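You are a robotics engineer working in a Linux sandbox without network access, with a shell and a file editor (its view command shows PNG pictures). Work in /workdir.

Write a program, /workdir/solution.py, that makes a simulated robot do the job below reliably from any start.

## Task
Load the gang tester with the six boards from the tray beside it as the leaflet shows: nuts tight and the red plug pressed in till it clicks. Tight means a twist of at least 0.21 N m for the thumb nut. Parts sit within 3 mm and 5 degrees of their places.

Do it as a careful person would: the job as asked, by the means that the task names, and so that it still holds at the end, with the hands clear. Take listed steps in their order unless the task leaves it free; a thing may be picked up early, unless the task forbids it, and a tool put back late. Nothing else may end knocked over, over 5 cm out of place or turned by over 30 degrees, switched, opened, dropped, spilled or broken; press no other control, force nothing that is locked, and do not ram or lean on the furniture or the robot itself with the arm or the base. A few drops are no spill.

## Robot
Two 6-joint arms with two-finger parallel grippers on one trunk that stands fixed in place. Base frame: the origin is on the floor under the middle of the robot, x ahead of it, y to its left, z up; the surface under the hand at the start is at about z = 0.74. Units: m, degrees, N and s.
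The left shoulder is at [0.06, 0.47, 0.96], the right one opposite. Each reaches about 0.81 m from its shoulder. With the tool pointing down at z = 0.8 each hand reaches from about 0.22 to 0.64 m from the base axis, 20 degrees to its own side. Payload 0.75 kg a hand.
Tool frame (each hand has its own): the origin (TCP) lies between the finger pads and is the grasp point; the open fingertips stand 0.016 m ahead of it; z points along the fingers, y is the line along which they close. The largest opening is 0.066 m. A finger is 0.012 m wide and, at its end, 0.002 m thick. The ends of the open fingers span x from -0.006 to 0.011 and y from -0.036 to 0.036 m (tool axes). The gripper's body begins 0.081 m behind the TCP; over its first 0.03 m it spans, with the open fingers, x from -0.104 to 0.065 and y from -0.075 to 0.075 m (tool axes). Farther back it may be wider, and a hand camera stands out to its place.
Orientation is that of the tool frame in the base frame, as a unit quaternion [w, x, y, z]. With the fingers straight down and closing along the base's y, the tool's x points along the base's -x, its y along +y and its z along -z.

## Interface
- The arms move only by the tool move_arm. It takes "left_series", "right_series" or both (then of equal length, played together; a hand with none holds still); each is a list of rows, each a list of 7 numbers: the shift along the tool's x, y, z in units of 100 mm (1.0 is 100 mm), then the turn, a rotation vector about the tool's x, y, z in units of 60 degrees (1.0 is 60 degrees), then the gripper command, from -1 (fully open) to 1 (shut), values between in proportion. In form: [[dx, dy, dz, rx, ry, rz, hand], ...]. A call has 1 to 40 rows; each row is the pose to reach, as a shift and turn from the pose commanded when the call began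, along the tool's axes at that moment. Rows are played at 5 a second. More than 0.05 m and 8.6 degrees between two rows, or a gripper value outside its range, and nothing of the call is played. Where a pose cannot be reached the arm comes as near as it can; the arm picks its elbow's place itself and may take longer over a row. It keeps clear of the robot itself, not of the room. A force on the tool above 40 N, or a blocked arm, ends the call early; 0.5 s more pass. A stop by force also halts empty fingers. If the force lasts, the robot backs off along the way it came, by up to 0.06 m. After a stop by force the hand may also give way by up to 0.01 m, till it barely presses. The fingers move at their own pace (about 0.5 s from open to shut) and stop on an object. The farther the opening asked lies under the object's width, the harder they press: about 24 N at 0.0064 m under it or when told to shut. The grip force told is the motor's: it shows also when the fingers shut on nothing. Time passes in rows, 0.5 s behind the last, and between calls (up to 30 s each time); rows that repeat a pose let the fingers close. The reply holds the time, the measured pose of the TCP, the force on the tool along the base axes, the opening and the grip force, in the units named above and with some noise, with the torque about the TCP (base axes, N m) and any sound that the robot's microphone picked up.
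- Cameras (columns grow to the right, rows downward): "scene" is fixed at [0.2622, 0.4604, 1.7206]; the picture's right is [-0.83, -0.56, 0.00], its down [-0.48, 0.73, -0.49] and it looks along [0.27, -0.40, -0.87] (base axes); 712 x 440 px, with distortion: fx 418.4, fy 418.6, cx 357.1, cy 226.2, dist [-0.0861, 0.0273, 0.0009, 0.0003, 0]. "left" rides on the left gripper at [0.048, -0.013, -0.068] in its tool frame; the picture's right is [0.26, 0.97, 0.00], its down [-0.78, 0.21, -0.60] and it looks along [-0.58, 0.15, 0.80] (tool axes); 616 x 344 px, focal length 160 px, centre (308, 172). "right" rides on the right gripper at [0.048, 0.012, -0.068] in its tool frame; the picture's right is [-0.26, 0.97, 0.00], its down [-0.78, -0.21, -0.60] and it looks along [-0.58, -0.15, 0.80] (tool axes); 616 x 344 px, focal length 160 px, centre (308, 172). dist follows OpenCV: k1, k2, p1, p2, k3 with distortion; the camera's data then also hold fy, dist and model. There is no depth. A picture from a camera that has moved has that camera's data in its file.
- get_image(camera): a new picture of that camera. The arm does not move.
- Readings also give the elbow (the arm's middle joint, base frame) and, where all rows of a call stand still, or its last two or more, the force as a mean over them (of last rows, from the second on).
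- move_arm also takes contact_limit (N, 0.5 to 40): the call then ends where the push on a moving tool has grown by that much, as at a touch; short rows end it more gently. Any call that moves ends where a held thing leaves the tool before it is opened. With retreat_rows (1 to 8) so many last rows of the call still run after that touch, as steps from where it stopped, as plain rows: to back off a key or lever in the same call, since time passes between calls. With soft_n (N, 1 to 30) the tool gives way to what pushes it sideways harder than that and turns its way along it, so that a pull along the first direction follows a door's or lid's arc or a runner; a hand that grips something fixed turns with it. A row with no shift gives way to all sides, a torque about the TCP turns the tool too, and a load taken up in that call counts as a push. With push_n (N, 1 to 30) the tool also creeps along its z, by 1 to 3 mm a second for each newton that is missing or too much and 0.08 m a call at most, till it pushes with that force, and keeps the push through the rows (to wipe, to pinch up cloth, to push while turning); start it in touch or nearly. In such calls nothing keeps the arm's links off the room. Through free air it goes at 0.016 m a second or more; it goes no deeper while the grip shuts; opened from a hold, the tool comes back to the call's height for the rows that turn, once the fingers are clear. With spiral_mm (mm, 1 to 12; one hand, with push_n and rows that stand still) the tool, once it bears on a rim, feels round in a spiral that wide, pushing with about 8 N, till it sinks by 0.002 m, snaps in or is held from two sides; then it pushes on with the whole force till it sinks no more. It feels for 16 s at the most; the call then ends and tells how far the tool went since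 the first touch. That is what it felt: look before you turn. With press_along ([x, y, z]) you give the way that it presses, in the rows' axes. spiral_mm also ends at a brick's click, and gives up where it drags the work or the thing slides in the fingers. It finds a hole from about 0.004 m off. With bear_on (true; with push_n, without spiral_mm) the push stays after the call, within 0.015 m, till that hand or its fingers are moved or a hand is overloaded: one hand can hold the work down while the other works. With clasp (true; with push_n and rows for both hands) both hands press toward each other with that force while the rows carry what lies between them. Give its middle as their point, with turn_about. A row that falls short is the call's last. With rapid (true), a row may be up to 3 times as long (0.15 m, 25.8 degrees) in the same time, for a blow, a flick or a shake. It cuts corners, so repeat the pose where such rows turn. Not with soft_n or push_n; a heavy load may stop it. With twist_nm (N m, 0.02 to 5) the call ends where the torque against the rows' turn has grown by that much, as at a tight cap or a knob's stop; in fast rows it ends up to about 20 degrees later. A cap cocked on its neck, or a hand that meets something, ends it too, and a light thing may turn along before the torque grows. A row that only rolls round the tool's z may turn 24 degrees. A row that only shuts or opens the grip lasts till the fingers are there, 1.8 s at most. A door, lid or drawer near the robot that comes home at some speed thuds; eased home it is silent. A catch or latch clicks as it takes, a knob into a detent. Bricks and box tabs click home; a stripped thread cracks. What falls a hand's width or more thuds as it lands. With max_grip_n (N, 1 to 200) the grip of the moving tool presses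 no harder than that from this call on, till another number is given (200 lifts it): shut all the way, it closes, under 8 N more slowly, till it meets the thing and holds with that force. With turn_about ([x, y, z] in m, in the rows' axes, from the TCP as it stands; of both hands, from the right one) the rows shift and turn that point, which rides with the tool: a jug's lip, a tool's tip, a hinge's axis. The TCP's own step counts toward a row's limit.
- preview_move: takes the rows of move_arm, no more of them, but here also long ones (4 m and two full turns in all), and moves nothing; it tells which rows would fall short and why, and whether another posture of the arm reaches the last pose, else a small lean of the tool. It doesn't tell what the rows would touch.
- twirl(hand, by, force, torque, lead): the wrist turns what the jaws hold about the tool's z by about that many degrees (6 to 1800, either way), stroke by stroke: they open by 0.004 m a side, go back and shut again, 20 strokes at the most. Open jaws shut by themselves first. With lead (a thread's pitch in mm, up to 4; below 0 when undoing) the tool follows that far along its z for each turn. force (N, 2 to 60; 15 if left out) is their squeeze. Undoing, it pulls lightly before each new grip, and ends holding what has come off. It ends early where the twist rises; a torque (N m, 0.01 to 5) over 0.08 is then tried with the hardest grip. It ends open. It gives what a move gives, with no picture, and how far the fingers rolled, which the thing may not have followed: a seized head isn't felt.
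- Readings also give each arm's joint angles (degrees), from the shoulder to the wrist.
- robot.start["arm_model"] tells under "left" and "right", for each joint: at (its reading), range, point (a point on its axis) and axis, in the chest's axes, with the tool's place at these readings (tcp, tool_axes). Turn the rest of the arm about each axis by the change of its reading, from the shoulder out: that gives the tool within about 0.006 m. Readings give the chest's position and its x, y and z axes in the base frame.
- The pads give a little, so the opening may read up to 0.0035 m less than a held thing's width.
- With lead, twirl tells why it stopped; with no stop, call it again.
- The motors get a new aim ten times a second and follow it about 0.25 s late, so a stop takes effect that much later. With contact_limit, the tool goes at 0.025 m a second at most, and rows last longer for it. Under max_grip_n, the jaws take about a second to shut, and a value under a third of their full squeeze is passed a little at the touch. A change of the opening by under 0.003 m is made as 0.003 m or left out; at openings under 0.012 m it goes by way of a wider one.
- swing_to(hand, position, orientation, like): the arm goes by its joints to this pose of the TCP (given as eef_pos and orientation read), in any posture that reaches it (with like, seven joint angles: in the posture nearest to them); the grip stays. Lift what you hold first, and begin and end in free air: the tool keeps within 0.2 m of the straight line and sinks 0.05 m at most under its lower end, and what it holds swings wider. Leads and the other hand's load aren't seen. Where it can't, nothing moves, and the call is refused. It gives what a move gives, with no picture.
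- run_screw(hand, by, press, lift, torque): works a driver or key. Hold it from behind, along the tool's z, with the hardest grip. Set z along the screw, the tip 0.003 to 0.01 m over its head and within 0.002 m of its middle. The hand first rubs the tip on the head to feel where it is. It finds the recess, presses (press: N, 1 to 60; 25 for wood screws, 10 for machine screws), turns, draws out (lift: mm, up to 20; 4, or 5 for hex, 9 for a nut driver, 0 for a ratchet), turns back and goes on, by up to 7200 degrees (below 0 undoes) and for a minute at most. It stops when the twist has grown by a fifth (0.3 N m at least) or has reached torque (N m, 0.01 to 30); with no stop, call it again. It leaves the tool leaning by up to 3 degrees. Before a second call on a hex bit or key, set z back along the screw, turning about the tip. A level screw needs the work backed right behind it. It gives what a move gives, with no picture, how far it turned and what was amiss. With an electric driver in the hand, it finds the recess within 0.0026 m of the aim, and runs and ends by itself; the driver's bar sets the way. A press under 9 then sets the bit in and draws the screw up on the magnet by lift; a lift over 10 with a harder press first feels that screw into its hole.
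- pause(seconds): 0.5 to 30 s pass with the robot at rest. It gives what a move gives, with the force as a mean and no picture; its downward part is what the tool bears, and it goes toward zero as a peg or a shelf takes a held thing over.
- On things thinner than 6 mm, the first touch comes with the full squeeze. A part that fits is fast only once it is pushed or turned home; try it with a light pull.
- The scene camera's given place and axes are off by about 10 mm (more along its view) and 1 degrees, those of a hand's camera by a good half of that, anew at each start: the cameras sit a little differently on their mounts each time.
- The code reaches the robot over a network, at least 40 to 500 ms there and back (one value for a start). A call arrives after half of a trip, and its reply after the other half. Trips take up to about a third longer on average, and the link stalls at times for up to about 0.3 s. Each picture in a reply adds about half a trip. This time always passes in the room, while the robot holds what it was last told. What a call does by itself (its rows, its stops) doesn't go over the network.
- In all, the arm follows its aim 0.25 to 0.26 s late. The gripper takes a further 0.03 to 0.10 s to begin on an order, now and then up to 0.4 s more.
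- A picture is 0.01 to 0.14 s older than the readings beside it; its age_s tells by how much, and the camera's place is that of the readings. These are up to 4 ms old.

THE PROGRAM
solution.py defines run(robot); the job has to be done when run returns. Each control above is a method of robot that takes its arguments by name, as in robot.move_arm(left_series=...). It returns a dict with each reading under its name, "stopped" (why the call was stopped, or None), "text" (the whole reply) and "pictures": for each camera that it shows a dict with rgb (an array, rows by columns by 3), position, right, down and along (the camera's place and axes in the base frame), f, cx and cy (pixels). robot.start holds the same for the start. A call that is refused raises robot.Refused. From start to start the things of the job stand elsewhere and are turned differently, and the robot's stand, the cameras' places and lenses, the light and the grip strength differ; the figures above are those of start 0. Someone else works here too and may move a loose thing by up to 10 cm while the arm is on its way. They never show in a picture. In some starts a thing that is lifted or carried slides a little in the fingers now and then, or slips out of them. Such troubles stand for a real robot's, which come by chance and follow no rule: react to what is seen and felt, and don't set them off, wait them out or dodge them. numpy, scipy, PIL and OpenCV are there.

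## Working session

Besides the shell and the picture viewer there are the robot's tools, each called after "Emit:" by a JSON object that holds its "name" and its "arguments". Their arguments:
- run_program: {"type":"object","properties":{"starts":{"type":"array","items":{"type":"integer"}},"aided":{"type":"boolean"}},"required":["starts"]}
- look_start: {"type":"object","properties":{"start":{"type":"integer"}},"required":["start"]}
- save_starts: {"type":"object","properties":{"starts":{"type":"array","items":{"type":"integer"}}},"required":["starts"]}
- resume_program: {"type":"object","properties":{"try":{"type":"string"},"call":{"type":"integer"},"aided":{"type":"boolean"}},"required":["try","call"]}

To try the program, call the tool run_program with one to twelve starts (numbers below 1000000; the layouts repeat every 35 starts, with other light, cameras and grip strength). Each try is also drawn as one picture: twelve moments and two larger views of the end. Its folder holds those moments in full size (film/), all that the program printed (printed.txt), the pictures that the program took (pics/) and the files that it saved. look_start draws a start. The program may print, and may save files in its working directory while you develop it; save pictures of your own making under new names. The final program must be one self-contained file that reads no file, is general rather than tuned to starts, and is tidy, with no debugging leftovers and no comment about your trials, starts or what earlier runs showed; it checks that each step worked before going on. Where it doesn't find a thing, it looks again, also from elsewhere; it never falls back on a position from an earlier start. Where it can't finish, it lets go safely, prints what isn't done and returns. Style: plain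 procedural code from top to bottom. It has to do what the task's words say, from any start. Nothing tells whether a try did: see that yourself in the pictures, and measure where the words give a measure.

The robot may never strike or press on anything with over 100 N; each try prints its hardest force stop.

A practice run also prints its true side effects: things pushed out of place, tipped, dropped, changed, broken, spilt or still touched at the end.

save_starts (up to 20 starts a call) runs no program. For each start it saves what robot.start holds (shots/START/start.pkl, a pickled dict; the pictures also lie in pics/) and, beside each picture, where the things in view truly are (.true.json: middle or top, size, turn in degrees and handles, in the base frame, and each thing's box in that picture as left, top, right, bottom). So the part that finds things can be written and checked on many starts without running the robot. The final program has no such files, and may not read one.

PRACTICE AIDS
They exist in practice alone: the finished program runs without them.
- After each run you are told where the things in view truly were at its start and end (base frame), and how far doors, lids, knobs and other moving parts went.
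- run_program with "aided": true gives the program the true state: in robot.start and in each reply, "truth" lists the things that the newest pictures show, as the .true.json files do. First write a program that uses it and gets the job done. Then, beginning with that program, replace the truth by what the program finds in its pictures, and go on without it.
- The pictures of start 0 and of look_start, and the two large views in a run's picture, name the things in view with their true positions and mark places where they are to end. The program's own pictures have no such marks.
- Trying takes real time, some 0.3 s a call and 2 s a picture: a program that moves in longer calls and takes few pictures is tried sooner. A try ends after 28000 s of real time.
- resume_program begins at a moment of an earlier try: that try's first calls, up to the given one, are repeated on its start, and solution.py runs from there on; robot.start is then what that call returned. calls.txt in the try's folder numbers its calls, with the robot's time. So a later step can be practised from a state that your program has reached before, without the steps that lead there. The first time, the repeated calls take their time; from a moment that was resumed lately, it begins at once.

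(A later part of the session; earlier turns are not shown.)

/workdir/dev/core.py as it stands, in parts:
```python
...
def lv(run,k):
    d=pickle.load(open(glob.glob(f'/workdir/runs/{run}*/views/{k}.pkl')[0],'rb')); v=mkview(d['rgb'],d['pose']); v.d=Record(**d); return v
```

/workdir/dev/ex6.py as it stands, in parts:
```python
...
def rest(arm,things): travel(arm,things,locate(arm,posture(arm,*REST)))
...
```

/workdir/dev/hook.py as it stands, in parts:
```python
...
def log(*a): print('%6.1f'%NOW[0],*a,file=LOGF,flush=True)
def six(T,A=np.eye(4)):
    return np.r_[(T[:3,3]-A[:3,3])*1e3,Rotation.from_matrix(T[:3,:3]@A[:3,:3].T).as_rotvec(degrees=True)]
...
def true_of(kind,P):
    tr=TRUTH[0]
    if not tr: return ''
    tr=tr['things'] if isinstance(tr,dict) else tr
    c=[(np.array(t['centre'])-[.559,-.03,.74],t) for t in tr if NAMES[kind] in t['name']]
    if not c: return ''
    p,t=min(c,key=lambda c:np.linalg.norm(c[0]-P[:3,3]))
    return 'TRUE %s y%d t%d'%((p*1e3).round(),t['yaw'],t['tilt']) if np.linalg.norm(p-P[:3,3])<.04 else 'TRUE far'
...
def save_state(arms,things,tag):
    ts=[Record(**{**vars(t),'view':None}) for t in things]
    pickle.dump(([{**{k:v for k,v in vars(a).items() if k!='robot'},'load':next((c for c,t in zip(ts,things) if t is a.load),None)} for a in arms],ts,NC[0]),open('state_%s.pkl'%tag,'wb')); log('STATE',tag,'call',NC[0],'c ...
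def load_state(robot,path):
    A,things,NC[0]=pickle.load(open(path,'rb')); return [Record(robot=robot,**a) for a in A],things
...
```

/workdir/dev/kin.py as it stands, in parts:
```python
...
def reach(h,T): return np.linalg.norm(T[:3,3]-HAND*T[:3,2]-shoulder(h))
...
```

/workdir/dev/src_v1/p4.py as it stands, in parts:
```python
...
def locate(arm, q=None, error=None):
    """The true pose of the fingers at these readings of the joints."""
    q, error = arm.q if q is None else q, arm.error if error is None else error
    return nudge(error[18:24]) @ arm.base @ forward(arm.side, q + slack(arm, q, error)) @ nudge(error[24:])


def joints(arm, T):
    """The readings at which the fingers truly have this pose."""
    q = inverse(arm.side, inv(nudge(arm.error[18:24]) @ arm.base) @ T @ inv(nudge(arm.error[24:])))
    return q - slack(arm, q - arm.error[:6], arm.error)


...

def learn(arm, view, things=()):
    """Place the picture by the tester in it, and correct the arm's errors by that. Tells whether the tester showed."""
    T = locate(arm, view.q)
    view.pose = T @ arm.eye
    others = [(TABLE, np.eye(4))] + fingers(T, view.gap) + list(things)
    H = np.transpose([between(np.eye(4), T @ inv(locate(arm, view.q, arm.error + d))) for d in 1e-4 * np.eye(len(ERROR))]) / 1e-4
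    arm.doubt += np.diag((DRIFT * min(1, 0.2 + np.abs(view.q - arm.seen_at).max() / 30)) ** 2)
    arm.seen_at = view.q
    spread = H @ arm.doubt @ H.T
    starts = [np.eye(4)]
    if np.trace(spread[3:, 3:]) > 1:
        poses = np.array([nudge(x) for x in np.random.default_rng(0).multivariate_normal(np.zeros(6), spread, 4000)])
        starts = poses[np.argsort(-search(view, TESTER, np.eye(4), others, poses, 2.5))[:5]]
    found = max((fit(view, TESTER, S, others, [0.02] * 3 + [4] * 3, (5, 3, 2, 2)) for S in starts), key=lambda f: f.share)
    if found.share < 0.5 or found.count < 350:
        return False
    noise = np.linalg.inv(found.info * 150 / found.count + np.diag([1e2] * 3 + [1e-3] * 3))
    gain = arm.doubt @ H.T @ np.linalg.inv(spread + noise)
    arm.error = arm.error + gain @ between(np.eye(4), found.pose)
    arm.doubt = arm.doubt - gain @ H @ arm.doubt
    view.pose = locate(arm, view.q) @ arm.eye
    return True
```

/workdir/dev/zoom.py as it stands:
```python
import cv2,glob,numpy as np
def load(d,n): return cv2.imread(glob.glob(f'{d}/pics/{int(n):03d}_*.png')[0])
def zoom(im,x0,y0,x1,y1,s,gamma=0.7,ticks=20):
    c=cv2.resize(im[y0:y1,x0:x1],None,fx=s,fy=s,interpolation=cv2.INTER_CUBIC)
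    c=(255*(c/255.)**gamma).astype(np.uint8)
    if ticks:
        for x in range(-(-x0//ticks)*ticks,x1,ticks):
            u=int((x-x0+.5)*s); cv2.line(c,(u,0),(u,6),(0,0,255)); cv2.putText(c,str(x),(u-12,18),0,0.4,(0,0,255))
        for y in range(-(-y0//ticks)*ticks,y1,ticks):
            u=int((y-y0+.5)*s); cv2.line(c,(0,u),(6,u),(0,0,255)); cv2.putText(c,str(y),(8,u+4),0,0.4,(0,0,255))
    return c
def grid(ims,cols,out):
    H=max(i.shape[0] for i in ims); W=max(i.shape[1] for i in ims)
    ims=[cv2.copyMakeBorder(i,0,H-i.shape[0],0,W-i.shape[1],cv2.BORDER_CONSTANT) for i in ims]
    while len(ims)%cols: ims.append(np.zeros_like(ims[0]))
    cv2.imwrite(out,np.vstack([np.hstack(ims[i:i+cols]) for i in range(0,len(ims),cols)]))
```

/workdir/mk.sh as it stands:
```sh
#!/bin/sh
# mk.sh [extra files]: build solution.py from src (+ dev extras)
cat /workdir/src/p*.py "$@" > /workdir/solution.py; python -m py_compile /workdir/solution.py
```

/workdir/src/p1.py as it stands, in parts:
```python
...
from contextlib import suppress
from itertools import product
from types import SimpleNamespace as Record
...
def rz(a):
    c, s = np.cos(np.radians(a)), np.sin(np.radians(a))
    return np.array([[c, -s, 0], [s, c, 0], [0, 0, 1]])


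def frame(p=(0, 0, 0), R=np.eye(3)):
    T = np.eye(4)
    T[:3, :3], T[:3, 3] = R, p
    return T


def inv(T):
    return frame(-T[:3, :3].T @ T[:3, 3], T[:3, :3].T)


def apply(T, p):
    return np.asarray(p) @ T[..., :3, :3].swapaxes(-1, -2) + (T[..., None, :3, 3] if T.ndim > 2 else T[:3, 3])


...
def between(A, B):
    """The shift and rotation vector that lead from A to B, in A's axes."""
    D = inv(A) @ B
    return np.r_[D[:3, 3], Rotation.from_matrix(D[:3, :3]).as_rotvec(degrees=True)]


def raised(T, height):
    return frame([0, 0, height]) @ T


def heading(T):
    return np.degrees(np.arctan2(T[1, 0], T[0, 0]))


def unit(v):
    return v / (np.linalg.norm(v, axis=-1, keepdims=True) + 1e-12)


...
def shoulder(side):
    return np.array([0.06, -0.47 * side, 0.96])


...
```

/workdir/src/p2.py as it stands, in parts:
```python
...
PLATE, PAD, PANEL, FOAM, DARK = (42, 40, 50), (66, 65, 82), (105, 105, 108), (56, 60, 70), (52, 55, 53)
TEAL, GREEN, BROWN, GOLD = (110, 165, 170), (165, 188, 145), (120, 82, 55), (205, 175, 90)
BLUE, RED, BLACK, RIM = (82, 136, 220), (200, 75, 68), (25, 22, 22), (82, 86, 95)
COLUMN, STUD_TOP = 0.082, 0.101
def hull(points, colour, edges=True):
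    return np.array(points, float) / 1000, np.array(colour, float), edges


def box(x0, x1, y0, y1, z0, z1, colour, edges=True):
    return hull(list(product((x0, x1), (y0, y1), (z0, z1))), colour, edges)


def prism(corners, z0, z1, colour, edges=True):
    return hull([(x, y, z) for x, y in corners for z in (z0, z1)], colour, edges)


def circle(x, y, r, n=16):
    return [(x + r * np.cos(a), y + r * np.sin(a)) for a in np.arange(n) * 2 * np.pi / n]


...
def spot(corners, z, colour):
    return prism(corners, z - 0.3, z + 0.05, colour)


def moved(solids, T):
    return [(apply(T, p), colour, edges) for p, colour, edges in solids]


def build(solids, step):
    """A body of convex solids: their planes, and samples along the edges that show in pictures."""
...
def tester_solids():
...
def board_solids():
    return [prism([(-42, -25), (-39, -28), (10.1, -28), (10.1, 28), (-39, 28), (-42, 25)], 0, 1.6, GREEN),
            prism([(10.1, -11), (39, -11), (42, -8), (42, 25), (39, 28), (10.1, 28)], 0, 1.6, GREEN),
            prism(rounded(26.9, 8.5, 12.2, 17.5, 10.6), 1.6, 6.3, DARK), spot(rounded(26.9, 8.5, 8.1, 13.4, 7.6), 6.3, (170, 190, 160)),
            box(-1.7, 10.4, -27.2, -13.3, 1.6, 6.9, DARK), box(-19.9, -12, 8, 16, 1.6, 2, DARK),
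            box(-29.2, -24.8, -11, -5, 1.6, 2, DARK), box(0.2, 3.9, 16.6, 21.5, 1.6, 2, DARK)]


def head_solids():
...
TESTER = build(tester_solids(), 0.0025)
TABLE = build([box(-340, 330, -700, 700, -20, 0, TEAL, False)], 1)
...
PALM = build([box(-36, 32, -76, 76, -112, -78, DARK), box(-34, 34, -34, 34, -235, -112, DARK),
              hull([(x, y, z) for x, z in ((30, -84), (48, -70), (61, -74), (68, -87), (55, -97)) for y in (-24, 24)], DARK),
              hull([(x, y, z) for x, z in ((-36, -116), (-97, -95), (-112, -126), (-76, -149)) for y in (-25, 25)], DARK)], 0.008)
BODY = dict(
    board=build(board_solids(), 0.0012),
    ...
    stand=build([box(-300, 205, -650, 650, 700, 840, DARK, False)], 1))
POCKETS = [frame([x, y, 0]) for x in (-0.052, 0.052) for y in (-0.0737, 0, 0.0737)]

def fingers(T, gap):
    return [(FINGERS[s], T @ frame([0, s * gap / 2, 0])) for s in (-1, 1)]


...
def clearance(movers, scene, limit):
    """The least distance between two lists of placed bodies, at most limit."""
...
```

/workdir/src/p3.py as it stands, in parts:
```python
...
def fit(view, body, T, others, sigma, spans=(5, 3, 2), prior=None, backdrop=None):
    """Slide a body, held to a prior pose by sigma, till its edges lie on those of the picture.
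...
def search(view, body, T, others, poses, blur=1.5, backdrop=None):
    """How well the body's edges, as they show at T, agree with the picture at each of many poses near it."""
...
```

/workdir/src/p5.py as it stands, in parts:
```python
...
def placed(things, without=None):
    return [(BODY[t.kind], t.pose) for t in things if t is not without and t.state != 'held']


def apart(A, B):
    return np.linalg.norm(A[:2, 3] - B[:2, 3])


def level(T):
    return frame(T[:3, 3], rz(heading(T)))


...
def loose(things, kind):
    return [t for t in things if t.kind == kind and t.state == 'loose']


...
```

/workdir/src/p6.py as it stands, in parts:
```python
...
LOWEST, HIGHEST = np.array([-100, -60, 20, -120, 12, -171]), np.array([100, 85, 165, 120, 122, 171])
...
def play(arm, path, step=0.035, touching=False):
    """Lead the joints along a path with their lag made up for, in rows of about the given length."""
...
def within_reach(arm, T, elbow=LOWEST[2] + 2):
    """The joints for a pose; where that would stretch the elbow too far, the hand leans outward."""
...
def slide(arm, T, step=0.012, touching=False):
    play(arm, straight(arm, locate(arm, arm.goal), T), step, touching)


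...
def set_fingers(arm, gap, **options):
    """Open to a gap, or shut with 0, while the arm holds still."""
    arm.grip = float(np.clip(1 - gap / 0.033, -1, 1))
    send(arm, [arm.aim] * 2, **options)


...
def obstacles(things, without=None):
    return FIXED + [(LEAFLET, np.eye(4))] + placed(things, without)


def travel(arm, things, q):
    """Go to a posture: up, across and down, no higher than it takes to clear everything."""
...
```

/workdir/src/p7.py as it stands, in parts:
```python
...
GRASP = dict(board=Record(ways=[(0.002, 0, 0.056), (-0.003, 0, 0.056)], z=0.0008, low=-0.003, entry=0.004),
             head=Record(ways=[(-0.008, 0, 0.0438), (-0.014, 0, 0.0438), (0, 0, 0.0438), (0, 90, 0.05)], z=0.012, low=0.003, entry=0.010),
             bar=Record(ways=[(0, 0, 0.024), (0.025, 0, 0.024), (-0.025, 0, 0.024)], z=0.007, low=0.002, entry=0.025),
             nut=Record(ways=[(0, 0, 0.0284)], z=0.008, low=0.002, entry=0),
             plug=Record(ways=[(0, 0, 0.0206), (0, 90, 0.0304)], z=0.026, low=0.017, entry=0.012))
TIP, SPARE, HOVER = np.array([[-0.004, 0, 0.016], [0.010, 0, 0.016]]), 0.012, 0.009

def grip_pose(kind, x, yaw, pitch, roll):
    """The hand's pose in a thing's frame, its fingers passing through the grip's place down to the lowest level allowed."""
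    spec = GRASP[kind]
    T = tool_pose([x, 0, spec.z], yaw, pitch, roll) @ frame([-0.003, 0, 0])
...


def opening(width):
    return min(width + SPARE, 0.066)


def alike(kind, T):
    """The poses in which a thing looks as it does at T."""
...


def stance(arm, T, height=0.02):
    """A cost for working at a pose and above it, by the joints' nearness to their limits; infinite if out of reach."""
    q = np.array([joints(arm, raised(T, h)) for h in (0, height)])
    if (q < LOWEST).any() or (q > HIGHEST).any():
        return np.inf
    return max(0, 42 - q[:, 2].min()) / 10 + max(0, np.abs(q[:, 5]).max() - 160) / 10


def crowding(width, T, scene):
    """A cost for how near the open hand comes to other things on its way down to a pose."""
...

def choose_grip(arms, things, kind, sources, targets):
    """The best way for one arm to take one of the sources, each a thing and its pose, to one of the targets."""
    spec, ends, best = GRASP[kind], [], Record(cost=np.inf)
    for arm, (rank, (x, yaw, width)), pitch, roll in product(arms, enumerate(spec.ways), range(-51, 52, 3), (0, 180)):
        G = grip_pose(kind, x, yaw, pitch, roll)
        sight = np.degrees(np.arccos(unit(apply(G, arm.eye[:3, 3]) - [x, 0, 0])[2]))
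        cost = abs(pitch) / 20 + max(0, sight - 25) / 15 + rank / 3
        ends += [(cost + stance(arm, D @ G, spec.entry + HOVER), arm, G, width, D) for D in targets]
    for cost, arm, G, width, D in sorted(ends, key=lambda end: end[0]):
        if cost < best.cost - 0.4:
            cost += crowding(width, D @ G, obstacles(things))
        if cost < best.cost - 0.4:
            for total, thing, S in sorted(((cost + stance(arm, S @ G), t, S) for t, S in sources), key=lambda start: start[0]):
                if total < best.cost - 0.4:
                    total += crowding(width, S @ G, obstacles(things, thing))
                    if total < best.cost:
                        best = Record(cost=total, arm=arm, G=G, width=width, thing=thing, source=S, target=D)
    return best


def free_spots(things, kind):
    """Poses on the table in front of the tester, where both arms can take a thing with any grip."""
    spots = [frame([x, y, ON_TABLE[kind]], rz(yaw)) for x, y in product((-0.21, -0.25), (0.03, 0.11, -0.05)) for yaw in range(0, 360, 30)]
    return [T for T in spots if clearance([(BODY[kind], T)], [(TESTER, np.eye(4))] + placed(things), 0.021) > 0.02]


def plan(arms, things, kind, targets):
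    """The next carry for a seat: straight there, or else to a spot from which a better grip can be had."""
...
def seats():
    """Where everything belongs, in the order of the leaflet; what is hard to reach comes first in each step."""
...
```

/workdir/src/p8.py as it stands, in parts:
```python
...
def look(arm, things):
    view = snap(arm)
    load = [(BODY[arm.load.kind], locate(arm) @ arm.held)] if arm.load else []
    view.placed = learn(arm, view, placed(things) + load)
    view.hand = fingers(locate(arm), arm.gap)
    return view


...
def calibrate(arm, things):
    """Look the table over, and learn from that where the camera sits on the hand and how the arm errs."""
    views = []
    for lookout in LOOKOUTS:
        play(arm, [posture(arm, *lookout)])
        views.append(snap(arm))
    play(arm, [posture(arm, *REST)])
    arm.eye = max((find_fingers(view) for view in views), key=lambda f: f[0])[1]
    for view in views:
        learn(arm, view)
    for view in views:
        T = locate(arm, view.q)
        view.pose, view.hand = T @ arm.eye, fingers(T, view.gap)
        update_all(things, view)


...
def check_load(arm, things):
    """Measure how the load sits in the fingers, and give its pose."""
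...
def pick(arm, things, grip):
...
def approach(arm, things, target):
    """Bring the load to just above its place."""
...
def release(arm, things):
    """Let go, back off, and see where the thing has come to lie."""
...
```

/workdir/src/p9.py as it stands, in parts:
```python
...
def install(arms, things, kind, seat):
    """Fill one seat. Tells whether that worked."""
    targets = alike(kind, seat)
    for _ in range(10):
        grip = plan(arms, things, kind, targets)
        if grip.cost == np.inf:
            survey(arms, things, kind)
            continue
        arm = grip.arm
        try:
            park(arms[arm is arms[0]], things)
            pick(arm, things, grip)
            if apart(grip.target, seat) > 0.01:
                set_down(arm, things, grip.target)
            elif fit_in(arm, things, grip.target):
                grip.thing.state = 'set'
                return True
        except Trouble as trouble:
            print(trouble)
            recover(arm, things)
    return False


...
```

View /workdir/runs/018_start13/film.png

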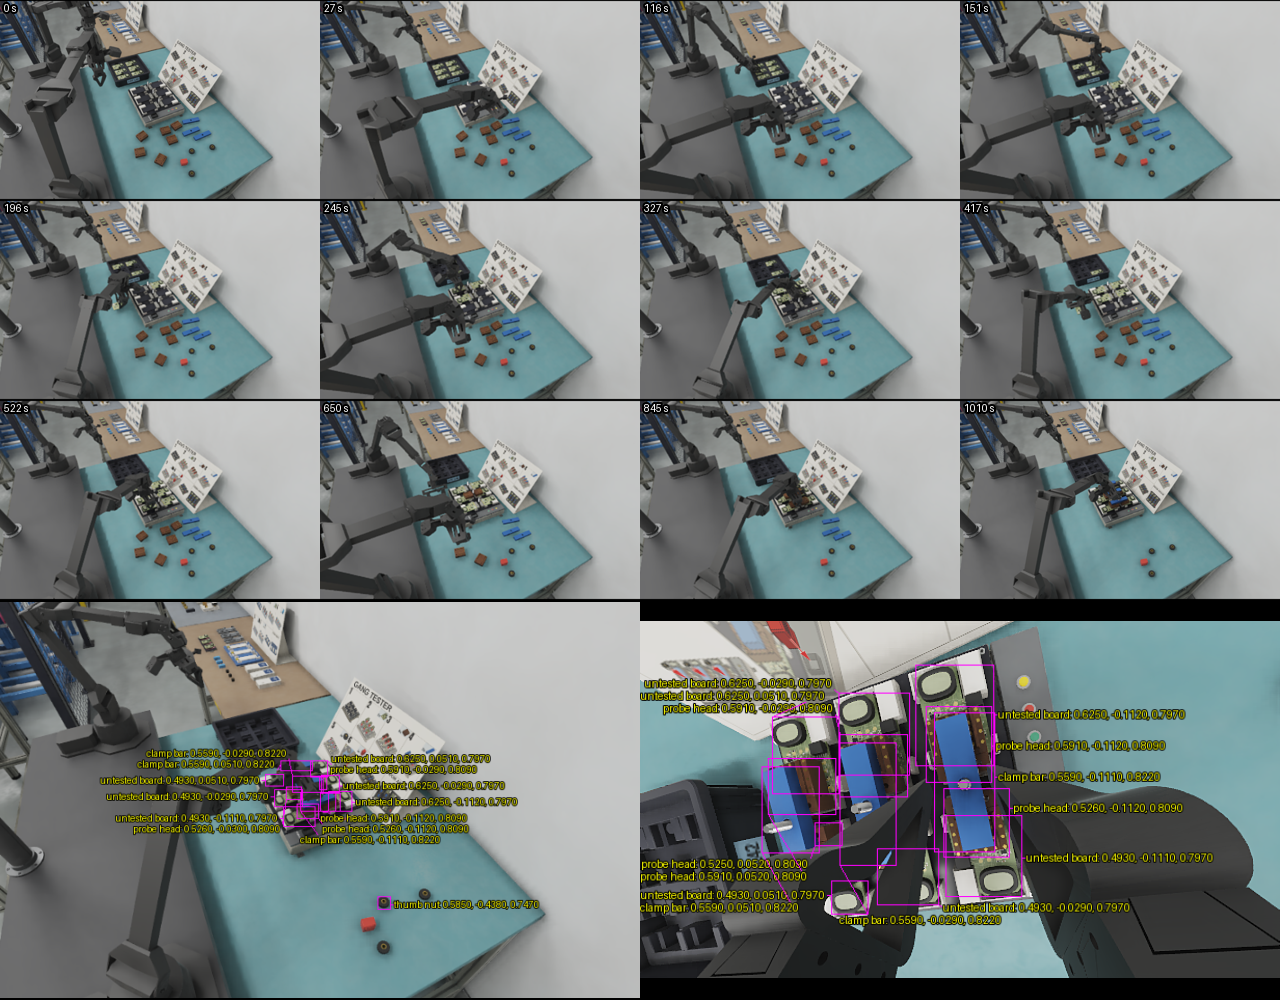

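```bash
cd /workdir; cat > dev/sub.py <<'E'
def sub(f,a,b):
    f='/workdir/src/%s.py'%f if f[0]=='p' and len(f)<4 else f
    s=open(f).read(); assert s.count(a)==1,(f,a,s.count(a)); open(f,'w').write(s.replace(a,b))
E
python - <<'E'
import sys; sys.path.insert(0,'dev')
from sub import sub
s=open('src/p2.py').read()
i,j=s.index('BODY = dict('),s.index('POCKETS =')
s=s[:i]+'''SOLIDS = dict(
    board=board_solids(),
    head=head_solids(),
    bar=[box(-50, 50, -12, 12, 0, 11.8, BLUE), spot(circle(0, 0, 4.6), 11.8, (12, 25, 60))],
    nut=[prism(circle(0, 0, 14.2, 20), 0, 14.2, DARK), spot(circle(0, 0, 6.1), 14.2, GOLD), spot(circle(0, 0, 3.8), 14.25, BLACK)],
    plug=[hull([(x * (15.2 - e), y * (10.3 - e), z) for x, y in product((-1, 1), (-1, 1))
                for z, e in ((13, 0), (32, 0), (34.1, 2.2))], RED), box(-13.2, 13.2, -8.7, 8.7, 0, 13, RED)])
BODY = {kind: build(solids, 0.0012) for kind, solids in SOLIDS.items()}
BODY['tray'] = build([box(-129.5, 129.5, y, y + 10, 0, 62, RIM) for y in (-135, 125)]
                     + [box(x, x + 10, -135, 135, 0, 62, RIM) for x in (-129.5, 119.5)]
                     + [box(x0, x1, -125, 125, 0, z, FOAM, False) for x0, x1, z in ((-120, -66, 35), (-39, 39, 35), (65, 120, 35), (-66, 65, 22))],
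                     0.004)
BODY['stand'] = build([box(-300, 205, -650, 650, 700, 840, DARK, False)], 1)
'''+s[j:]
open('src/p2.py','w').write(s)
sub('p4','''def learn(arm, view, things=()):''','''@lru_cache(2)
def landmark(parts):
    """The tester and the parts that sit in it, each given by its kind and place, as one body."""
    return build(tester_solids() + [s for kind, T in parts for s in moved(SOLIDS[kind], np.reshape(T, (4, 4)))], 0.0025)


def learn(arm, view, things=(), parts=()):''')
sub('p4','''    T = locate(arm, view.q)
    view.pose = T @ arm.eye
    others''','''    T, tester = locate(arm, view.q), landmark(parts)
    view.pose = T @ arm.eye
    others''')
sub('p4','search(view, TESTER,','search(view, tester,')
sub('p4','fit(view, TESTER,','fit(view, tester,')
sub('p1','from itertools','from functools import lru_cache\nfrom itertools')
sub('p8','''    view.placed = learn(arm, view, placed(things) + load)''','''    parts = tuple((t.kind, tuple(t.pose.flat)) for t in things if t.state == 'set')
    view.placed = learn(arm, view, placed(t for t in things if t.state != 'set') + load, parts)''')
sub('p9',"grip.thing.state = 'set'","grip.thing.state, grip.thing.pose = 'set', grip.target")
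E
cat > dev/t40.py <<'E'
from core import *
# composite landmark against the bare tester, on saved views: error of the held/loose things is not needed, compare fit quality
S=seats()
for k in (63,66,68,77,79,80,81,86,88,89):
    v=lv('018_start13',k); d=v.d
    parts=[];rest=[]
    for kind,st,T in d.things:
        if st=='set':
            D=min((D for kk,s in S if kk==kind for D in alike(kind,s)),key=lambda D:np.abs(between(D,T)*[1e3,1e3,1e3,.1,.1,.1]).sum()); parts.append((kind,tuple(D.flat)))
        else: rest.append((BODY[kind],T))
    t0=time.time(); L=landmark(tuple(parts)); t1=time.time()
    others=[(TABLE,np.eye(4))]+fingers(d.T,d.gap)+rest+([(BODY[d.load],d.T@d.held)] if d.load else [])
    f=fit(v,L,np.eye(4),others,[.02]*3+[4]*3,(5,3,2,2)); t2=time.time()
    g=fit(v,TESTER,np.eye(4),others+[(BODY[a],np.reshape(b,(4,4))) for a,b in parts],[.02]*3+[4]*3,(5,3,2,2))
    p=d.T[:3,3]
    print(k,len(parts),'%.2f/%d'%(f.share,f.count),(apply(f.pose,p)-p)*1e3,'bare %.2f/%d'%(g.share,g.count),(apply(g.pose,p)-p)*1e3,'t %.1f %.1f'%(t1-t0,t2-t1))
E
cd dev; python t40.py
```

```text
63 12 0.80/465 [-0.2   0.2  -0.25] bare 0.85/407 [-0.3   0.05 -0.17] t 0.3 0.4
66 12 0.77/498 [-0.01  0.51 -0.53] bare 0.79/347 [-0.01 -0.14  0.08] t 0.0 0.3
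68 13 1.00/41 [-1.18 -0.91  1.33] bare 1.00/57 [-1.78 -1.08  1.49] t 0.2 0.4
77 13 0.80/404 [ 0.27  0.59 -0.49] bare 0.90/375 [ 0.12 -0.05  0.08] t 0.0 0.4
79 13 0.72/450 [-0.2   0.37 -0.88] bare 0.85/328 [-0.12 -0.03  0.12] t 0.0 0.4
80 13 0.69/446 [-0.72 -0.12 -1.01] bare 0.76/268 [-0.36  0.03  0.28] t 0.0 0.4
81 13 0.78/548 [-0.12 -0.13 -0.51] bare 0.88/419 [-0.06  0.02 -0.03] t 0.0 0.4
86 14 0.78/412 [ 0.1   0.33 -0.08] bare 0.89/399 [ 0.07 -0.06  0.01] t 0.3 0.4
88 14 0.73/424 [ 0.55  0.03 -0.43] bare 0.83/321 [ 0.35 -0.39 -0.26] t 0.0 0.4
89 14 0.79/519 [ 0.39  0.51 -0.08] bare 0.90/433 [-0.14 -0.07 -0.15] t 0.0 0.3
```

```bash
cd /workdir; python - <<'E'
import sys; sys.path.insert(0,'dev')
from sub import sub
s=open('src/p4.py').read()
i,j=s.index('@lru_cache'),s.index('def learn(')
s=s[:i]+s[j:]; open('src/p4.py','w').write(s)
sub('p4','things=(), parts=()):','things=()):')
sub('p4','T, tester = locate(arm, view.q), landmark(parts)','T = locate(arm, view.q)')
sub('p4','search(view, tester,','search(view, TESTER,')
sub('p4','fit(view, tester,','fit(view, TESTER,')
sub('p4','found.share < 0.5 or found.count < 350','found.share < (0.5 if found.count > 350 else 0.68) or found.count < 180')
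sub('p1','from functools import lru_cache\n','')
sub('p8','''    parts = tuple((t.kind, tuple(t.pose.flat)) for t in things if t.state == 'set')
    view.placed = learn(arm, view, placed(t for t in things if t.state != 'set') + load, parts)''','''    view.placed = learn(arm, view, placed(things) + load)''')
sub('p7','''def choose_grip(arms, things, kind, sources, targets):''','''def swept(kind, D):
    """The poses that a thing passes through at its seat: a nut is turned and goes down."""
    if kind == 'nut' and D[2, 3] > 0.05:
        return [D, D @ frame([0, 0, -0.013], rz(-STROKE / 2)), D @ frame([0, 0, -0.013], rz(-STROKE))]
    return [D]


def choose_grip(arms, things, kind, sources, targets):''')
sub('p7','''ends += [(cost + stance(arm, D @ G, spec.entry + HOVER), arm, G, width, D) for D in targets]''',
 '''ends += [(cost + max(stance(arm, P @ G, spec.entry + HOVER) for P in swept(kind, D)), arm, G, width, D) for D in targets]''')
sub('p7','cost += crowding(width, D @ G, obstacles(things))','cost += max(crowding(width, P @ G, obstacles(things)) for P in swept(kind, D))')
sub('p7','TIP, SPARE, HOVER = np.array([[-0.004, 0, 0.016], [0.010, 0, 0.016]]), 0.012, 0.009','TIP, SPARE, HOVER, STROKE = np.array([[-0.004, 0, 0.016], [0.010, 0, 0.016]]), 0.012, 0.009, 90')
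E
cat > dev/t41.py <<'E'
from core import *
A,things,_=pickle.load(open('/workdir/runs/018_start13/state_15.pkl','rb')); arms=[Record(**a) for a in A]
print([(t.kind,(t.pose[:3,3]*1e3).round()) for t in things if t.state=='loose'])
def desc(o):
    if o.cost==np.inf: return None
    z=o.G[:3,2]; return '%s c%.1f p%.0f %s from %s %d to %s %d'%(o.arm.name[0],o.cost,np.degrees(np.arctan2(z[0],-z[2])),'flip' if o.G[1,1]<0 else '',(o.source[:3,3]*1e3).round(),heading(o.source),(o.target[:3,3]*1e3).round(),heading(o.target))
for kind,seat in seats()[15:]:
    t0=time.time(); g=plan(arms,things,kind,alike(kind,seat)); print(desc(g),'%.1fs'%(time.time()-t0))
    if g.cost<np.inf:
        for P in swept(kind,g.target): print('   ',joints(g.arm,P@g.G).round())
E
cd dev; python t41.py
```

```text
[('nut', array([ 135., -437.,    1.])), ('nut', array([  34., -414.,   -1.])), ('nut', array([ -33., -509.,   -0.])), ('plug', array([ -41., -449.,    0.]))]
r c4.1 p-45  from [ 135. -437.    1.] 136 to [  0.   0. 101.] -100 2.9s
    [ 32.  52.  58.  44.  48. 107.]
    [  44.   44.   75.  -21.   18. -155.]
    [ 54.  61.  42. -47.  62. -99.]
r c3.1 p15 flip from [ 135. -437.    1.] -23 to [-210.   30.    0.] 90 51.7s
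    [ 56.  47.  78.  11.  44. 138.]
r c3.2 p-30  from [ 135. -437.    1.] 136 to [  0. -82. 101.] -120 5.2s
    [ 31.  41.  72.  19.  43. 139.]
    [  40.   41.   73.  -21.   40. -142.]
    [ 46.  57.  43. -32.  74. -97.]
r c0.7 p0 flip from [ -41. -449.    0.] 165 to [ -60. -149.   44.] 0 0.2s
    [  34.   44.   69.   -2.   67. -146.]
```

```bash
cd /workdir; python - <<'E'
import sys; sys.path.insert(0,'dev')
from sub import sub
s=open('src/p7.py').read()
i,j=s.index('def stance('),s.index('def free_spots')
s=s[:i]+'''def stance(arm, poses):
    """A cost for passing through poses, by the joints' nearness to their limits; infinite if out of reach."""
    q = np.array([joints(arm, T) for T in poses])
    if (q < LOWEST).any() or (q > HIGHEST).any() or np.abs(np.diff(q[:, 5])).max() > 120:
        return np.inf
    return max(0, 42 - q[:, 2].min()) / 10 + max(0, np.abs(q[:, 5]).max() - 160) / 10


def crowding(width, T, scene):
    """A cost for how near the open hand comes to other things on its way down to a pose."""
    room = 0.008
    for h in (0, 0.015, 0.035):
        S = raised(T, h)
        room = clearance(fingers(S, opening(width)), scene, room) if room > 0 else room
        room = clearance([(PALM, S)], scene, room + 0.004) - 0.004 if room > 0 else room
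    return np.inf if room < 0.0005 else (0.008 - room) * 250


def arrival(kind, D):
    """The poses that a thing passes through as it comes to a place; a nut gets its first turn there."""
    return [raised(D, GRASP[kind].entry + HOVER), D] + [D @ frame(R=rz(-FIRST_TURN))] * int(kind == 'nut' and D[2, 3] > 0.05)


def best_source(arm, things, G, width, sources):
    """The cost, the thing and its pose, for the source that is easiest to take with a given grip."""
    best = (np.inf, None, None)
    for cost, thing, S in sorted(((stance(arm, [S @ G, raised(S @ G, 0.02)]), t, S) for t, S in sources), key=lambda start: start[0]):
        if cost < best[0] - 0.4:
            best = min(best, (cost + crowding(width, S @ G, obstacles(things, thing)), thing, S), key=lambda start: start[0])
    return best


def choose_grip(arms, things, kind, sources, targets):
    """The best way for one arm to take one of the sources, each a thing and its pose, to one of the targets."""
    ends, best = [], Record(cost=np.inf)
    for arm, (rank, (x, yaw, width)), pitch, roll in product(arms, enumerate(GRASP[kind].ways), range(-51, 52, 3), (0, 180)):
        G = grip_pose(kind, x, yaw, pitch, roll)
        sight = np.degrees(np.arccos(unit(apply(G, arm.eye[:3, 3]) - [x, 0, 0])[2]))
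        cost, way = abs(pitch) / 20 + max(0, sight - 25) / 15 + rank / 3, Record(arm=arm, G=G, width=width, start=(0,))
        ends += [(cost + stance(arm, [P @ G for P in arrival(kind, D)]), way, D) for D in targets]
    for cost, way, D in sorted(ends, key=lambda end: end[0]):
        if cost + way.start[0] < best.cost - 0.4:
            cost += max(crowding(way.width, P @ way.G, obstacles(things)) for P in arrival(kind, D)[1:])
        if cost + way.start[0] < best.cost - 0.4:
            way.start = way.start if way.start[1:] else best_source(way.arm, things, way.G, way.width, sources)
            if cost + way.start[0] < best.cost:
                best = Record(cost=cost + way.start[0], thing=way.start[1], source=way.start[2], target=D, **vars(way))
    return best


'''+s[j:]
open('src/p7.py','w').write(s)
sub('p7','TIP, SPARE, HOVER, STROKE = np.array([[-0.004, 0, 0.016], [0.010, 0, 0.016]]), 0.012, 0.009, 90','TIP, SPARE, HOVER, FIRST_TURN = np.array([[-0.004, 0, 0.016], [0.010, 0, 0.016]]), 0.012, 0.009, 45')
E
sed -i 's/swept(kind,g.target)/arrival(kind,g.target)/' dev/t41.py; cd dev; python t41.py; python -c "
import pickle;d=pickle.load(open('/workdir/shots/0/start.pkl','rb'));print([j['range'] for j in d['arm_model']['right']['joints']] if 'joints' in d['arm_model']['right'] else d['arm_model']['right'])"
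```

```text
[('nut', array([ 135., -437.,    1.])), ('nut', array([  34., -414.,   -1.])), ('nut', array([ -33., -509.,   -0.])), ('plug', array([ -41., -449.,    0.]))]
r c4.8 p-27 flip from [ 135. -437.    1.] 136 to [  0.   0. 101.] -120 6.1s
    [ 39.  55.  42.  10.  58. -25.]
    [ 39.  55.  43.  10.  57. -25.]
    [ 46.  57.  39. -17.  61.  36.]
r c3.1 p15 flip from [ 135. -437.    1.] -23 to [-210.   30.    0.] 90 13.1s
    [ 56.  46.  78.  10.  45. 138.]
    [ 56.  47.  78.  11.  44. 138.]
r c2.1 p-24  from [ 135. -437.    1.] 136 to [  0. -82. 101.] -160 2.6s
    [  39.   42.   66.  -11.   50. -156.]
    [  39.   43.   66.  -11.   49. -156.]
    [  44.   55.   43.  -25.   75. -106.]
r c0.7 p0 flip from [ -41. -449.    0.] 165 to [ -60. -149.   44.] 0 0.3s
    [  34.   42.   68.   -2.   70. -146.]
    [  34.   44.   69.   -2.   67. -146.]
{'at': [61.04, 19.32, 0.0, 65.26, 0.07, 96.33, 60.73], 'range': [[-175.0, 175.0], [-104.0, 70.0], [0.0, 0.0], [2.0, 178.0], [-175.0, 175.0], [-105.0, 126.0], [-175.0, 175.0]], 'point': [[0.06, -0.47, -0.0481], [0.06, -0.47, 0.0], [0.06, -0.47, 0.0], [0.1353, -0.334, 0.2634], [0.2317, -0.1598, 0.2823], [0.2799, -0.0727, 0.2918], [0.279, -0.0741, 0.187]], 'axis': [[0.0, 0.0, 1.0], [-0.8749, 0.4842, 0.0], [0.0, 0.0, 0.0], [-0.8749, 0.4842, 0.0], [0.4821, 0.871, 0.0945], [-0.875, 0.4841, 0.0012], [-0.0087, -0.0132, -0.9999]], 'slides': [False, False, False, False, False, False, False], 'tcp': [0.2782, -0.0753, 0.0921], 'tool_axes': [[-1.0, -0.0047, 0.008], [-0.0048, 0.9999, -0.0132], [-0.0079, -0.0132, -0.9999]]}
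```

```bash
cd /workdir; grep -h travel runs/01[678]*/log.txt | sed -e 's/.*q \[//' | awk '{print $2+0}' | sort -n | tail -3
cat > src/p8n.py <<'E'


# ---------------------------------------------------------------- turning a nut

def stroke(arm, things, seat):
    """The grip with which the hand can turn a nut on its stud the farthest, and the headings between which it does."""
    outward = seat[:3, 3] - apply(arm.base, shoulder(arm.side))
    headings = np.degrees(np.arctan2(outward[1], outward[0])) + np.arange(80, -81, -5)
    scene, best = obstacles(things), Record(merit=-np.inf)
    for pitch in range(45, 20, -4):
        G, run = grip_pose('nut', 0, 0, pitch, 0), []
        for a in headings:
            low = frame([*seat[:2, 3], BAR_TOP], rz(a)) @ G
            free = stance(arm, [low, raised(low, 0.015)]) < 0.2 and crowding(0.0284, low, scene) < 1.7
            run = run + [a] if free else []
            if run and run[0] - run[-1] - pitch > best.merit:
                best = Record(merit=run[0] - run[-1] - pitch, G=G, first=run[0], last=run[-1])
    return best


def swing(arm, centre, G, first, last, sink=0, touching=False):
    """Turn the hand about the upright through a point, from one heading to another, sinking as it goes."""
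    steps = np.linspace(0, 1, int(abs(last - first) / 7.5) + 2)
    play(arm, [within_reach(arm, frame(centre - [0, 0, sink * u], rz(first + (last - first) * u)) @ G) for u in steps], touching=touching)
E
python - <<'E'
import sys; sys.path.insert(0,'dev')
from sub import sub
sub('p2','COLUMN, STUD_TOP = 0.082, 0.101','COLUMN, STUD_TOP, BAR_TOP = 0.082, 0.101, 0.0882')
sub('p6','np.array([100, 85, 165','np.array([100, 68, 165')
E
cat > dev/t42.py <<'E'
from core import *
A,things,_=pickle.load(open('/workdir/runs/018_start13/state_15.pkl','rb')); arms=[Record(**a) for a in A]
for kind,seat in seats()[15:18]:
  for arm in arms:
    t0=time.time(); s=stroke(arm,things,seat)
    if s.merit>-1e9:
        print(arm.name,seat[1,3],'pitch %.0f'%np.degrees(np.arcsin(s.G[0,2])),s.first.round(),s.last.round(),'%.1fs'%(time.time()-t0),[joints(arm,frame(seat[:3,3],rz(a))@s.G).round() for a in (s.first,(s.first+s.last)/2,s.last)])
E
cd dev; python t42.py
```

```text
68
68
69
left 0.0 pitch 45 -15.0 -55.0 0.2s [array([ 52.,  59.,  42., -36.,  47.,  58.]), array([ 48.,  53.,  55., -19.,  30.,  28.]), array([ 42.,  52.,  56.,  19.,  29., -23.])]
right 0.0 pitch 45 36.0 -9.0 0.5s [array([ 44.,  43.,  74., -16.,  19.,  19.]), array([ 50.,  47.,  66., -46.,  36.,  65.]), array([ 54.,  59.,  43., -47.,  62.,  79.])]
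left 0.082 pitch 41 15.0 -95.0 0.9s [array([ 51.,  59.,  40., -40.,  68.,  80.]), array([40., 42., 75., -1., 23.,  3.]), array([ 29.,  58.,  43.,  42.,  67., -78.])]
right 0.082 pitch 45 66.0 26.0 0.1s [array([ 42.,  60.,  41.,  26.,  40., -39.]), array([47., 56., 48., -2., 31.,  1.]), array([ 52.,  60.,  41., -30.,  41.,  41.])]
right -0.082 pitch 41 106.0 -34.0 1.0s [array([ 23.,  59.,  41.,  40.,  78., -91.]), array([36., 35., 87., -2., 17.,  1.]), array([ 49.,  59.,  41., -44.,  78.,  92.])]
```

```bash
cd /workdir; cat > dev/t43.py <<'E'
from core import *
A,things,_=pickle.load(open('/workdir/runs/018_start13/state_15.pkl','rb')); arms=[Record(**a) for a in A]
arm=arms[1]; scene=obstacles(things)
print('   ',' '.join('%5d'%a for a in range(95,-16,-10)))
for pitch in (45,42,39,36,33):
    G=grip_pose('nut',0,0,pitch,0); L=[frame([0,0,BAR_TOP],rz(a))@G for a in range(95,-16,-10)]
    print(pitch,'elbow/q5',' '.join('%2d/%2d'%tuple(joints(arm,T)[[2,4]]) for T in L))
    print('   palm    ',' '.join('%5.1f'%(1e3*clearance([(PALM,T)],scene,.03)) for T in L))
    print('   finger  ',' '.join('%5.1f'%(1e3*clearance(fingers(T,.0404),scene,.03)) for T in L))
E
cd dev; python t43.py
```

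```text
       95    85    75    65    55    45    35    25    15     5    -5   -15
45 elbow/q5 37/65 52/52 61/41 68/31 72/22 74/16 73/17 71/24 66/33 59/44 48/56 29/70
   palm      18.2  18.2  18.4  21.6  27.6  27.6  28.5  30.0  30.0  30.0  30.0  30.0
   finger     1.4   1.3   1.2   1.0   0.9   0.8   1.7   3.3   5.0   7.0   6.6   5.9
42 elbow/q5 33/67 49/54 58/43 65/34 69/26 70/22 70/23 68/28 63/36 56/46 45/58 25/73
   palm      22.0  22.0  22.0  29.9  30.0  30.0  30.0  30.0  30.0  30.0  30.0  30.0
   finger     1.4   1.3   1.1   1.0   0.9   0.8   1.7   3.4   4.9   6.9   6.6   5.9
39 elbow/q5 28/70 45/57 55/46 61/38 65/31 67/27 66/28 64/32 59/40 52/49 41/60 15/77
   palm      30.0  30.0  30.0  30.0  30.0  30.0  30.0  30.0  30.0  30.0  30.0  30.0
   finger     1.4   1.3   1.1   1.0   0.9   0.8   1.6   3.4   4.9   6.9   6.6   5.9
36 elbow/q5 21/74 41/60 51/50 57/42 61/36 63/33 62/33 60/37 56/44 48/52 37/63 11/80
   palm      30.0  30.0  30.0  30.0  30.0  30.0  30.0  30.0  30.0  30.0  30.0  30.0
   finger     1.4   1.2   1.1   1.0   0.9   0.8   1.6   3.4   4.9   6.9   6.6   5.9
33 elbow/q5 11/80 36/64 46/54 53/46 57/41 58/39 58/39 56/42 51/48 44/56 31/67 11/81
   palm      30.0  30.0  30.0  30.0  30.0  30.0  30.0  30.0  30.0  30.0  30.0  30.0
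   finger     1.3   1.2   1.1   1.0   0.9   0.8   1.5   3.4   4.9   6.8   6.7   5.8
```

```bash
cd /workdir; cat > src/p8n.py <<'E'


# ---------------------------------------------------------------- turning a nut

TURNING = raised(grip_pose('nut', 0, 0, 42, 0), 0.0015)


def stroke(arm, centre):
    """The headings between which the hand can turn a nut clockwise."""
    outward = centre - apply(arm.base, shoulder(arm.side))
    headings = np.degrees(np.arctan2(outward[1], outward[0])) + np.arange(60, -61, -2)
    headings = [a for a in headings if joints(arm, frame(centre, rz(a)) @ TURNING)[2] > 41]
    return headings[0], headings[-1]


def swing(arm, centre, G, first, last, sink=0, touching=False):
    """Turn the hand about the upright through a point, from one heading to another, sinking as it goes."""
    steps = np.linspace(0, 1, int(abs(last - first) / 7.5) + 2)
    play(arm, [within_reach(arm, frame(centre - [0, 0, sink * u], rz(first + (last - first) * u)) @ G) for u in steps], touching=touching)
E
cat > dev/ex12.py <<'E'
def nutlog(arm,things,tag,T=None):
    v=look(arm,things); P=frame([0,0,.095])
    log(tag,'v%d'%NV[0],'+' if v.placed else '-',true_of('nut',P),'' if T is None else 'err %s'%six(locate(arm),T),'F',arm.force,'M',(arm.torque*100).round(),'gap %.1f'%(arm.gap*1e3))
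    return v
def main(robot):
    arms,things=load_state(robot,'/workdir/runs/018_start13/state_15.pkl')
    kind,seat=seats()[15]; nut=min(loose(things,'nut'),key=lambda t:apart(t.pose,frame([.03,-.41,0])))
    grip=choose_grip(arms,things,kind,[(nut,T) for T in alike(kind,level(nut.pose))],alike(kind,seat)); log(desc(grip)); TARGET[0]=D=grip.target; arm=grip.arm
    pick(arm,things,grip); approach(arm,things,D); save_state(arms,things,'hover')
    P=check_load(arm,things); shift=-(P-D)[:3,3]*[1,1,0]*.7
    slide(arm,frame(shift)@raised(D@inv(arm.held),-.005),.004,True); check_load(arm,things); save_state(arms,things,'pressed')
    a=heading(D); c=D[:3,3]+shift-[0,0,.005]; G=inv(arm.held)
    for k in range(3):
        swing(arm,c,G,a-15*k,a-15*k-15,0,True); check_load(arm,things); log('   M',(arm.torque*100).round(),arm.force)
    slide(arm,frame(c+[0,0,.009],rz(a-45))@G,.004,True); check_load(arm,things)
    slide(arm,frame(c+[0,0,.003],rz(a-45))@G,.004,True); check_load(arm,things)
    release(arm,things); nutlog(arm,things,'RESULT free'); save_state(arms,things,'on')
    c=np.array([0,0,nut.pose[2,3]]); a0,a1=stroke(arm,c); log('stroke',a0,a1)
    travel(arm,things,joints(arm,frame(c+[0,0,.03],rz(a0))@TURNING)); nutlog(arm,things,'above')
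    slide(arm,frame(c,rz(a0))@TURNING)
    for k in range(4):
        nutlog(arm,things,'open',frame(c,rz(a0))@TURNING)
        set_fingers(arm,0); nutlog(arm,things,'shut',frame(c,rz(a0))@TURNING)
        swing(arm,c,TURNING,a0,a1,.0004,True); nutlog(arm,things,'turned',frame(c,rz(a1))@TURNING)
        set_fingers(arm,.04); c=c-[0,0,.0004]
        swing(arm,c,TURNING,a1,a0,0,True)
    save_state(arms,things,'turned')
E
./mk.sh dev/hook.py dev/ex12.py
```

```text
(no output)
```

Emit:
{"name": "resume_program", "arguments": {"try": "runs/018_start13", "call": 521, "aided": true}}

```text
start 13: the program ran to its end; ended at 1109 s after 64 calls; force stops 0; side effects: none; picture: runs/019_start13/film.png
truly, at the start (base frame, m): untested board middle [0.559, 0.39, 0.777], turned -91.0 degrees; probe head middle [0.393, -0.248, 0.751], turned -74.0 degrees; untested board middle [0.558, 0.316, 0.777], turned -91.0 degrees; probe head middle [0.347, -0.332, 0.751], turned -102.0 degrees; untested board middle [0.558, 0.242, 0.777], turned -91.0 degrees; probe head middle [0.425, -0.412, 0.751], turned -54.0 degrees; untested board middle [0.455, 0.391, 0.777], turned -91.0 degrees; probe head middle [0.522, -0.27, 0.751], turned -97.0 degrees; untested board middle [0.454, 0.317, 0.777], turned -91.0 degrees; probe head middle [0.593, -0.267, 0.751], turned -83.0 degrees; untested board middle [0.454, 0.243, 0.777], turned -91.0 degrees; probe head middle [0.527, -0.336, 0.751], turned -96.0 degrees; clamp bar middle [0.687, -0.27, 0.746], turned -101.0 degrees; clamp bar middle [0.648, -0.333, 0.746], turned -92.0 degrees; clamp bar middle [0.69, -0.382, 0.746], turned -91.0 degrees; thumb nut middle [0.585, -0.438, 0.747], turned -74.0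 degrees
truly, at the end (base frame, m): untested board middle [0.625, -0.112, 0.797], turned -90.0 degrees; probe head middle [0.591, -0.112, 0.809], turned -90.0 degrees; untested board middle [0.493, -0.029, 0.797], turned 90.0 degrees; probe head middle [0.525, -0.112, 0.809], turned 90.0 degrees; untested board middle [0.493, -0.111, 0.797], turned 90.0 degrees; probe head middle [0.525, 0.052, 0.809], turned 91.0 degrees; untested board middle [0.493, 0.051, 0.797], turned 90.0 degrees; probe head middle [0.591, -0.03, 0.809], turned -91.0 degrees; untested board middle [0.625, 0.051, 0.797], turned -90.0 degrees; probe head middle [0.591, 0.052, 0.809], turned -90.0 degrees; untested board middle [0.625, -0.029, 0.797], turned -90.0 degrees; probe head middle [0.525, -0.03, 0.809], turned 90.0 degrees; clamp bar middle [0.559, 0.051, 0.822], turned 90.0 degrees; clamp bar middle [0.559, -0.029, 0.822], turned -91.0 degrees; clamp bar middle [0.559, -0.111, 0.822], turned -90.0 degrees; thumb nut middle [0.693, -0.466, 0.747], turned -70.0 degrees
```

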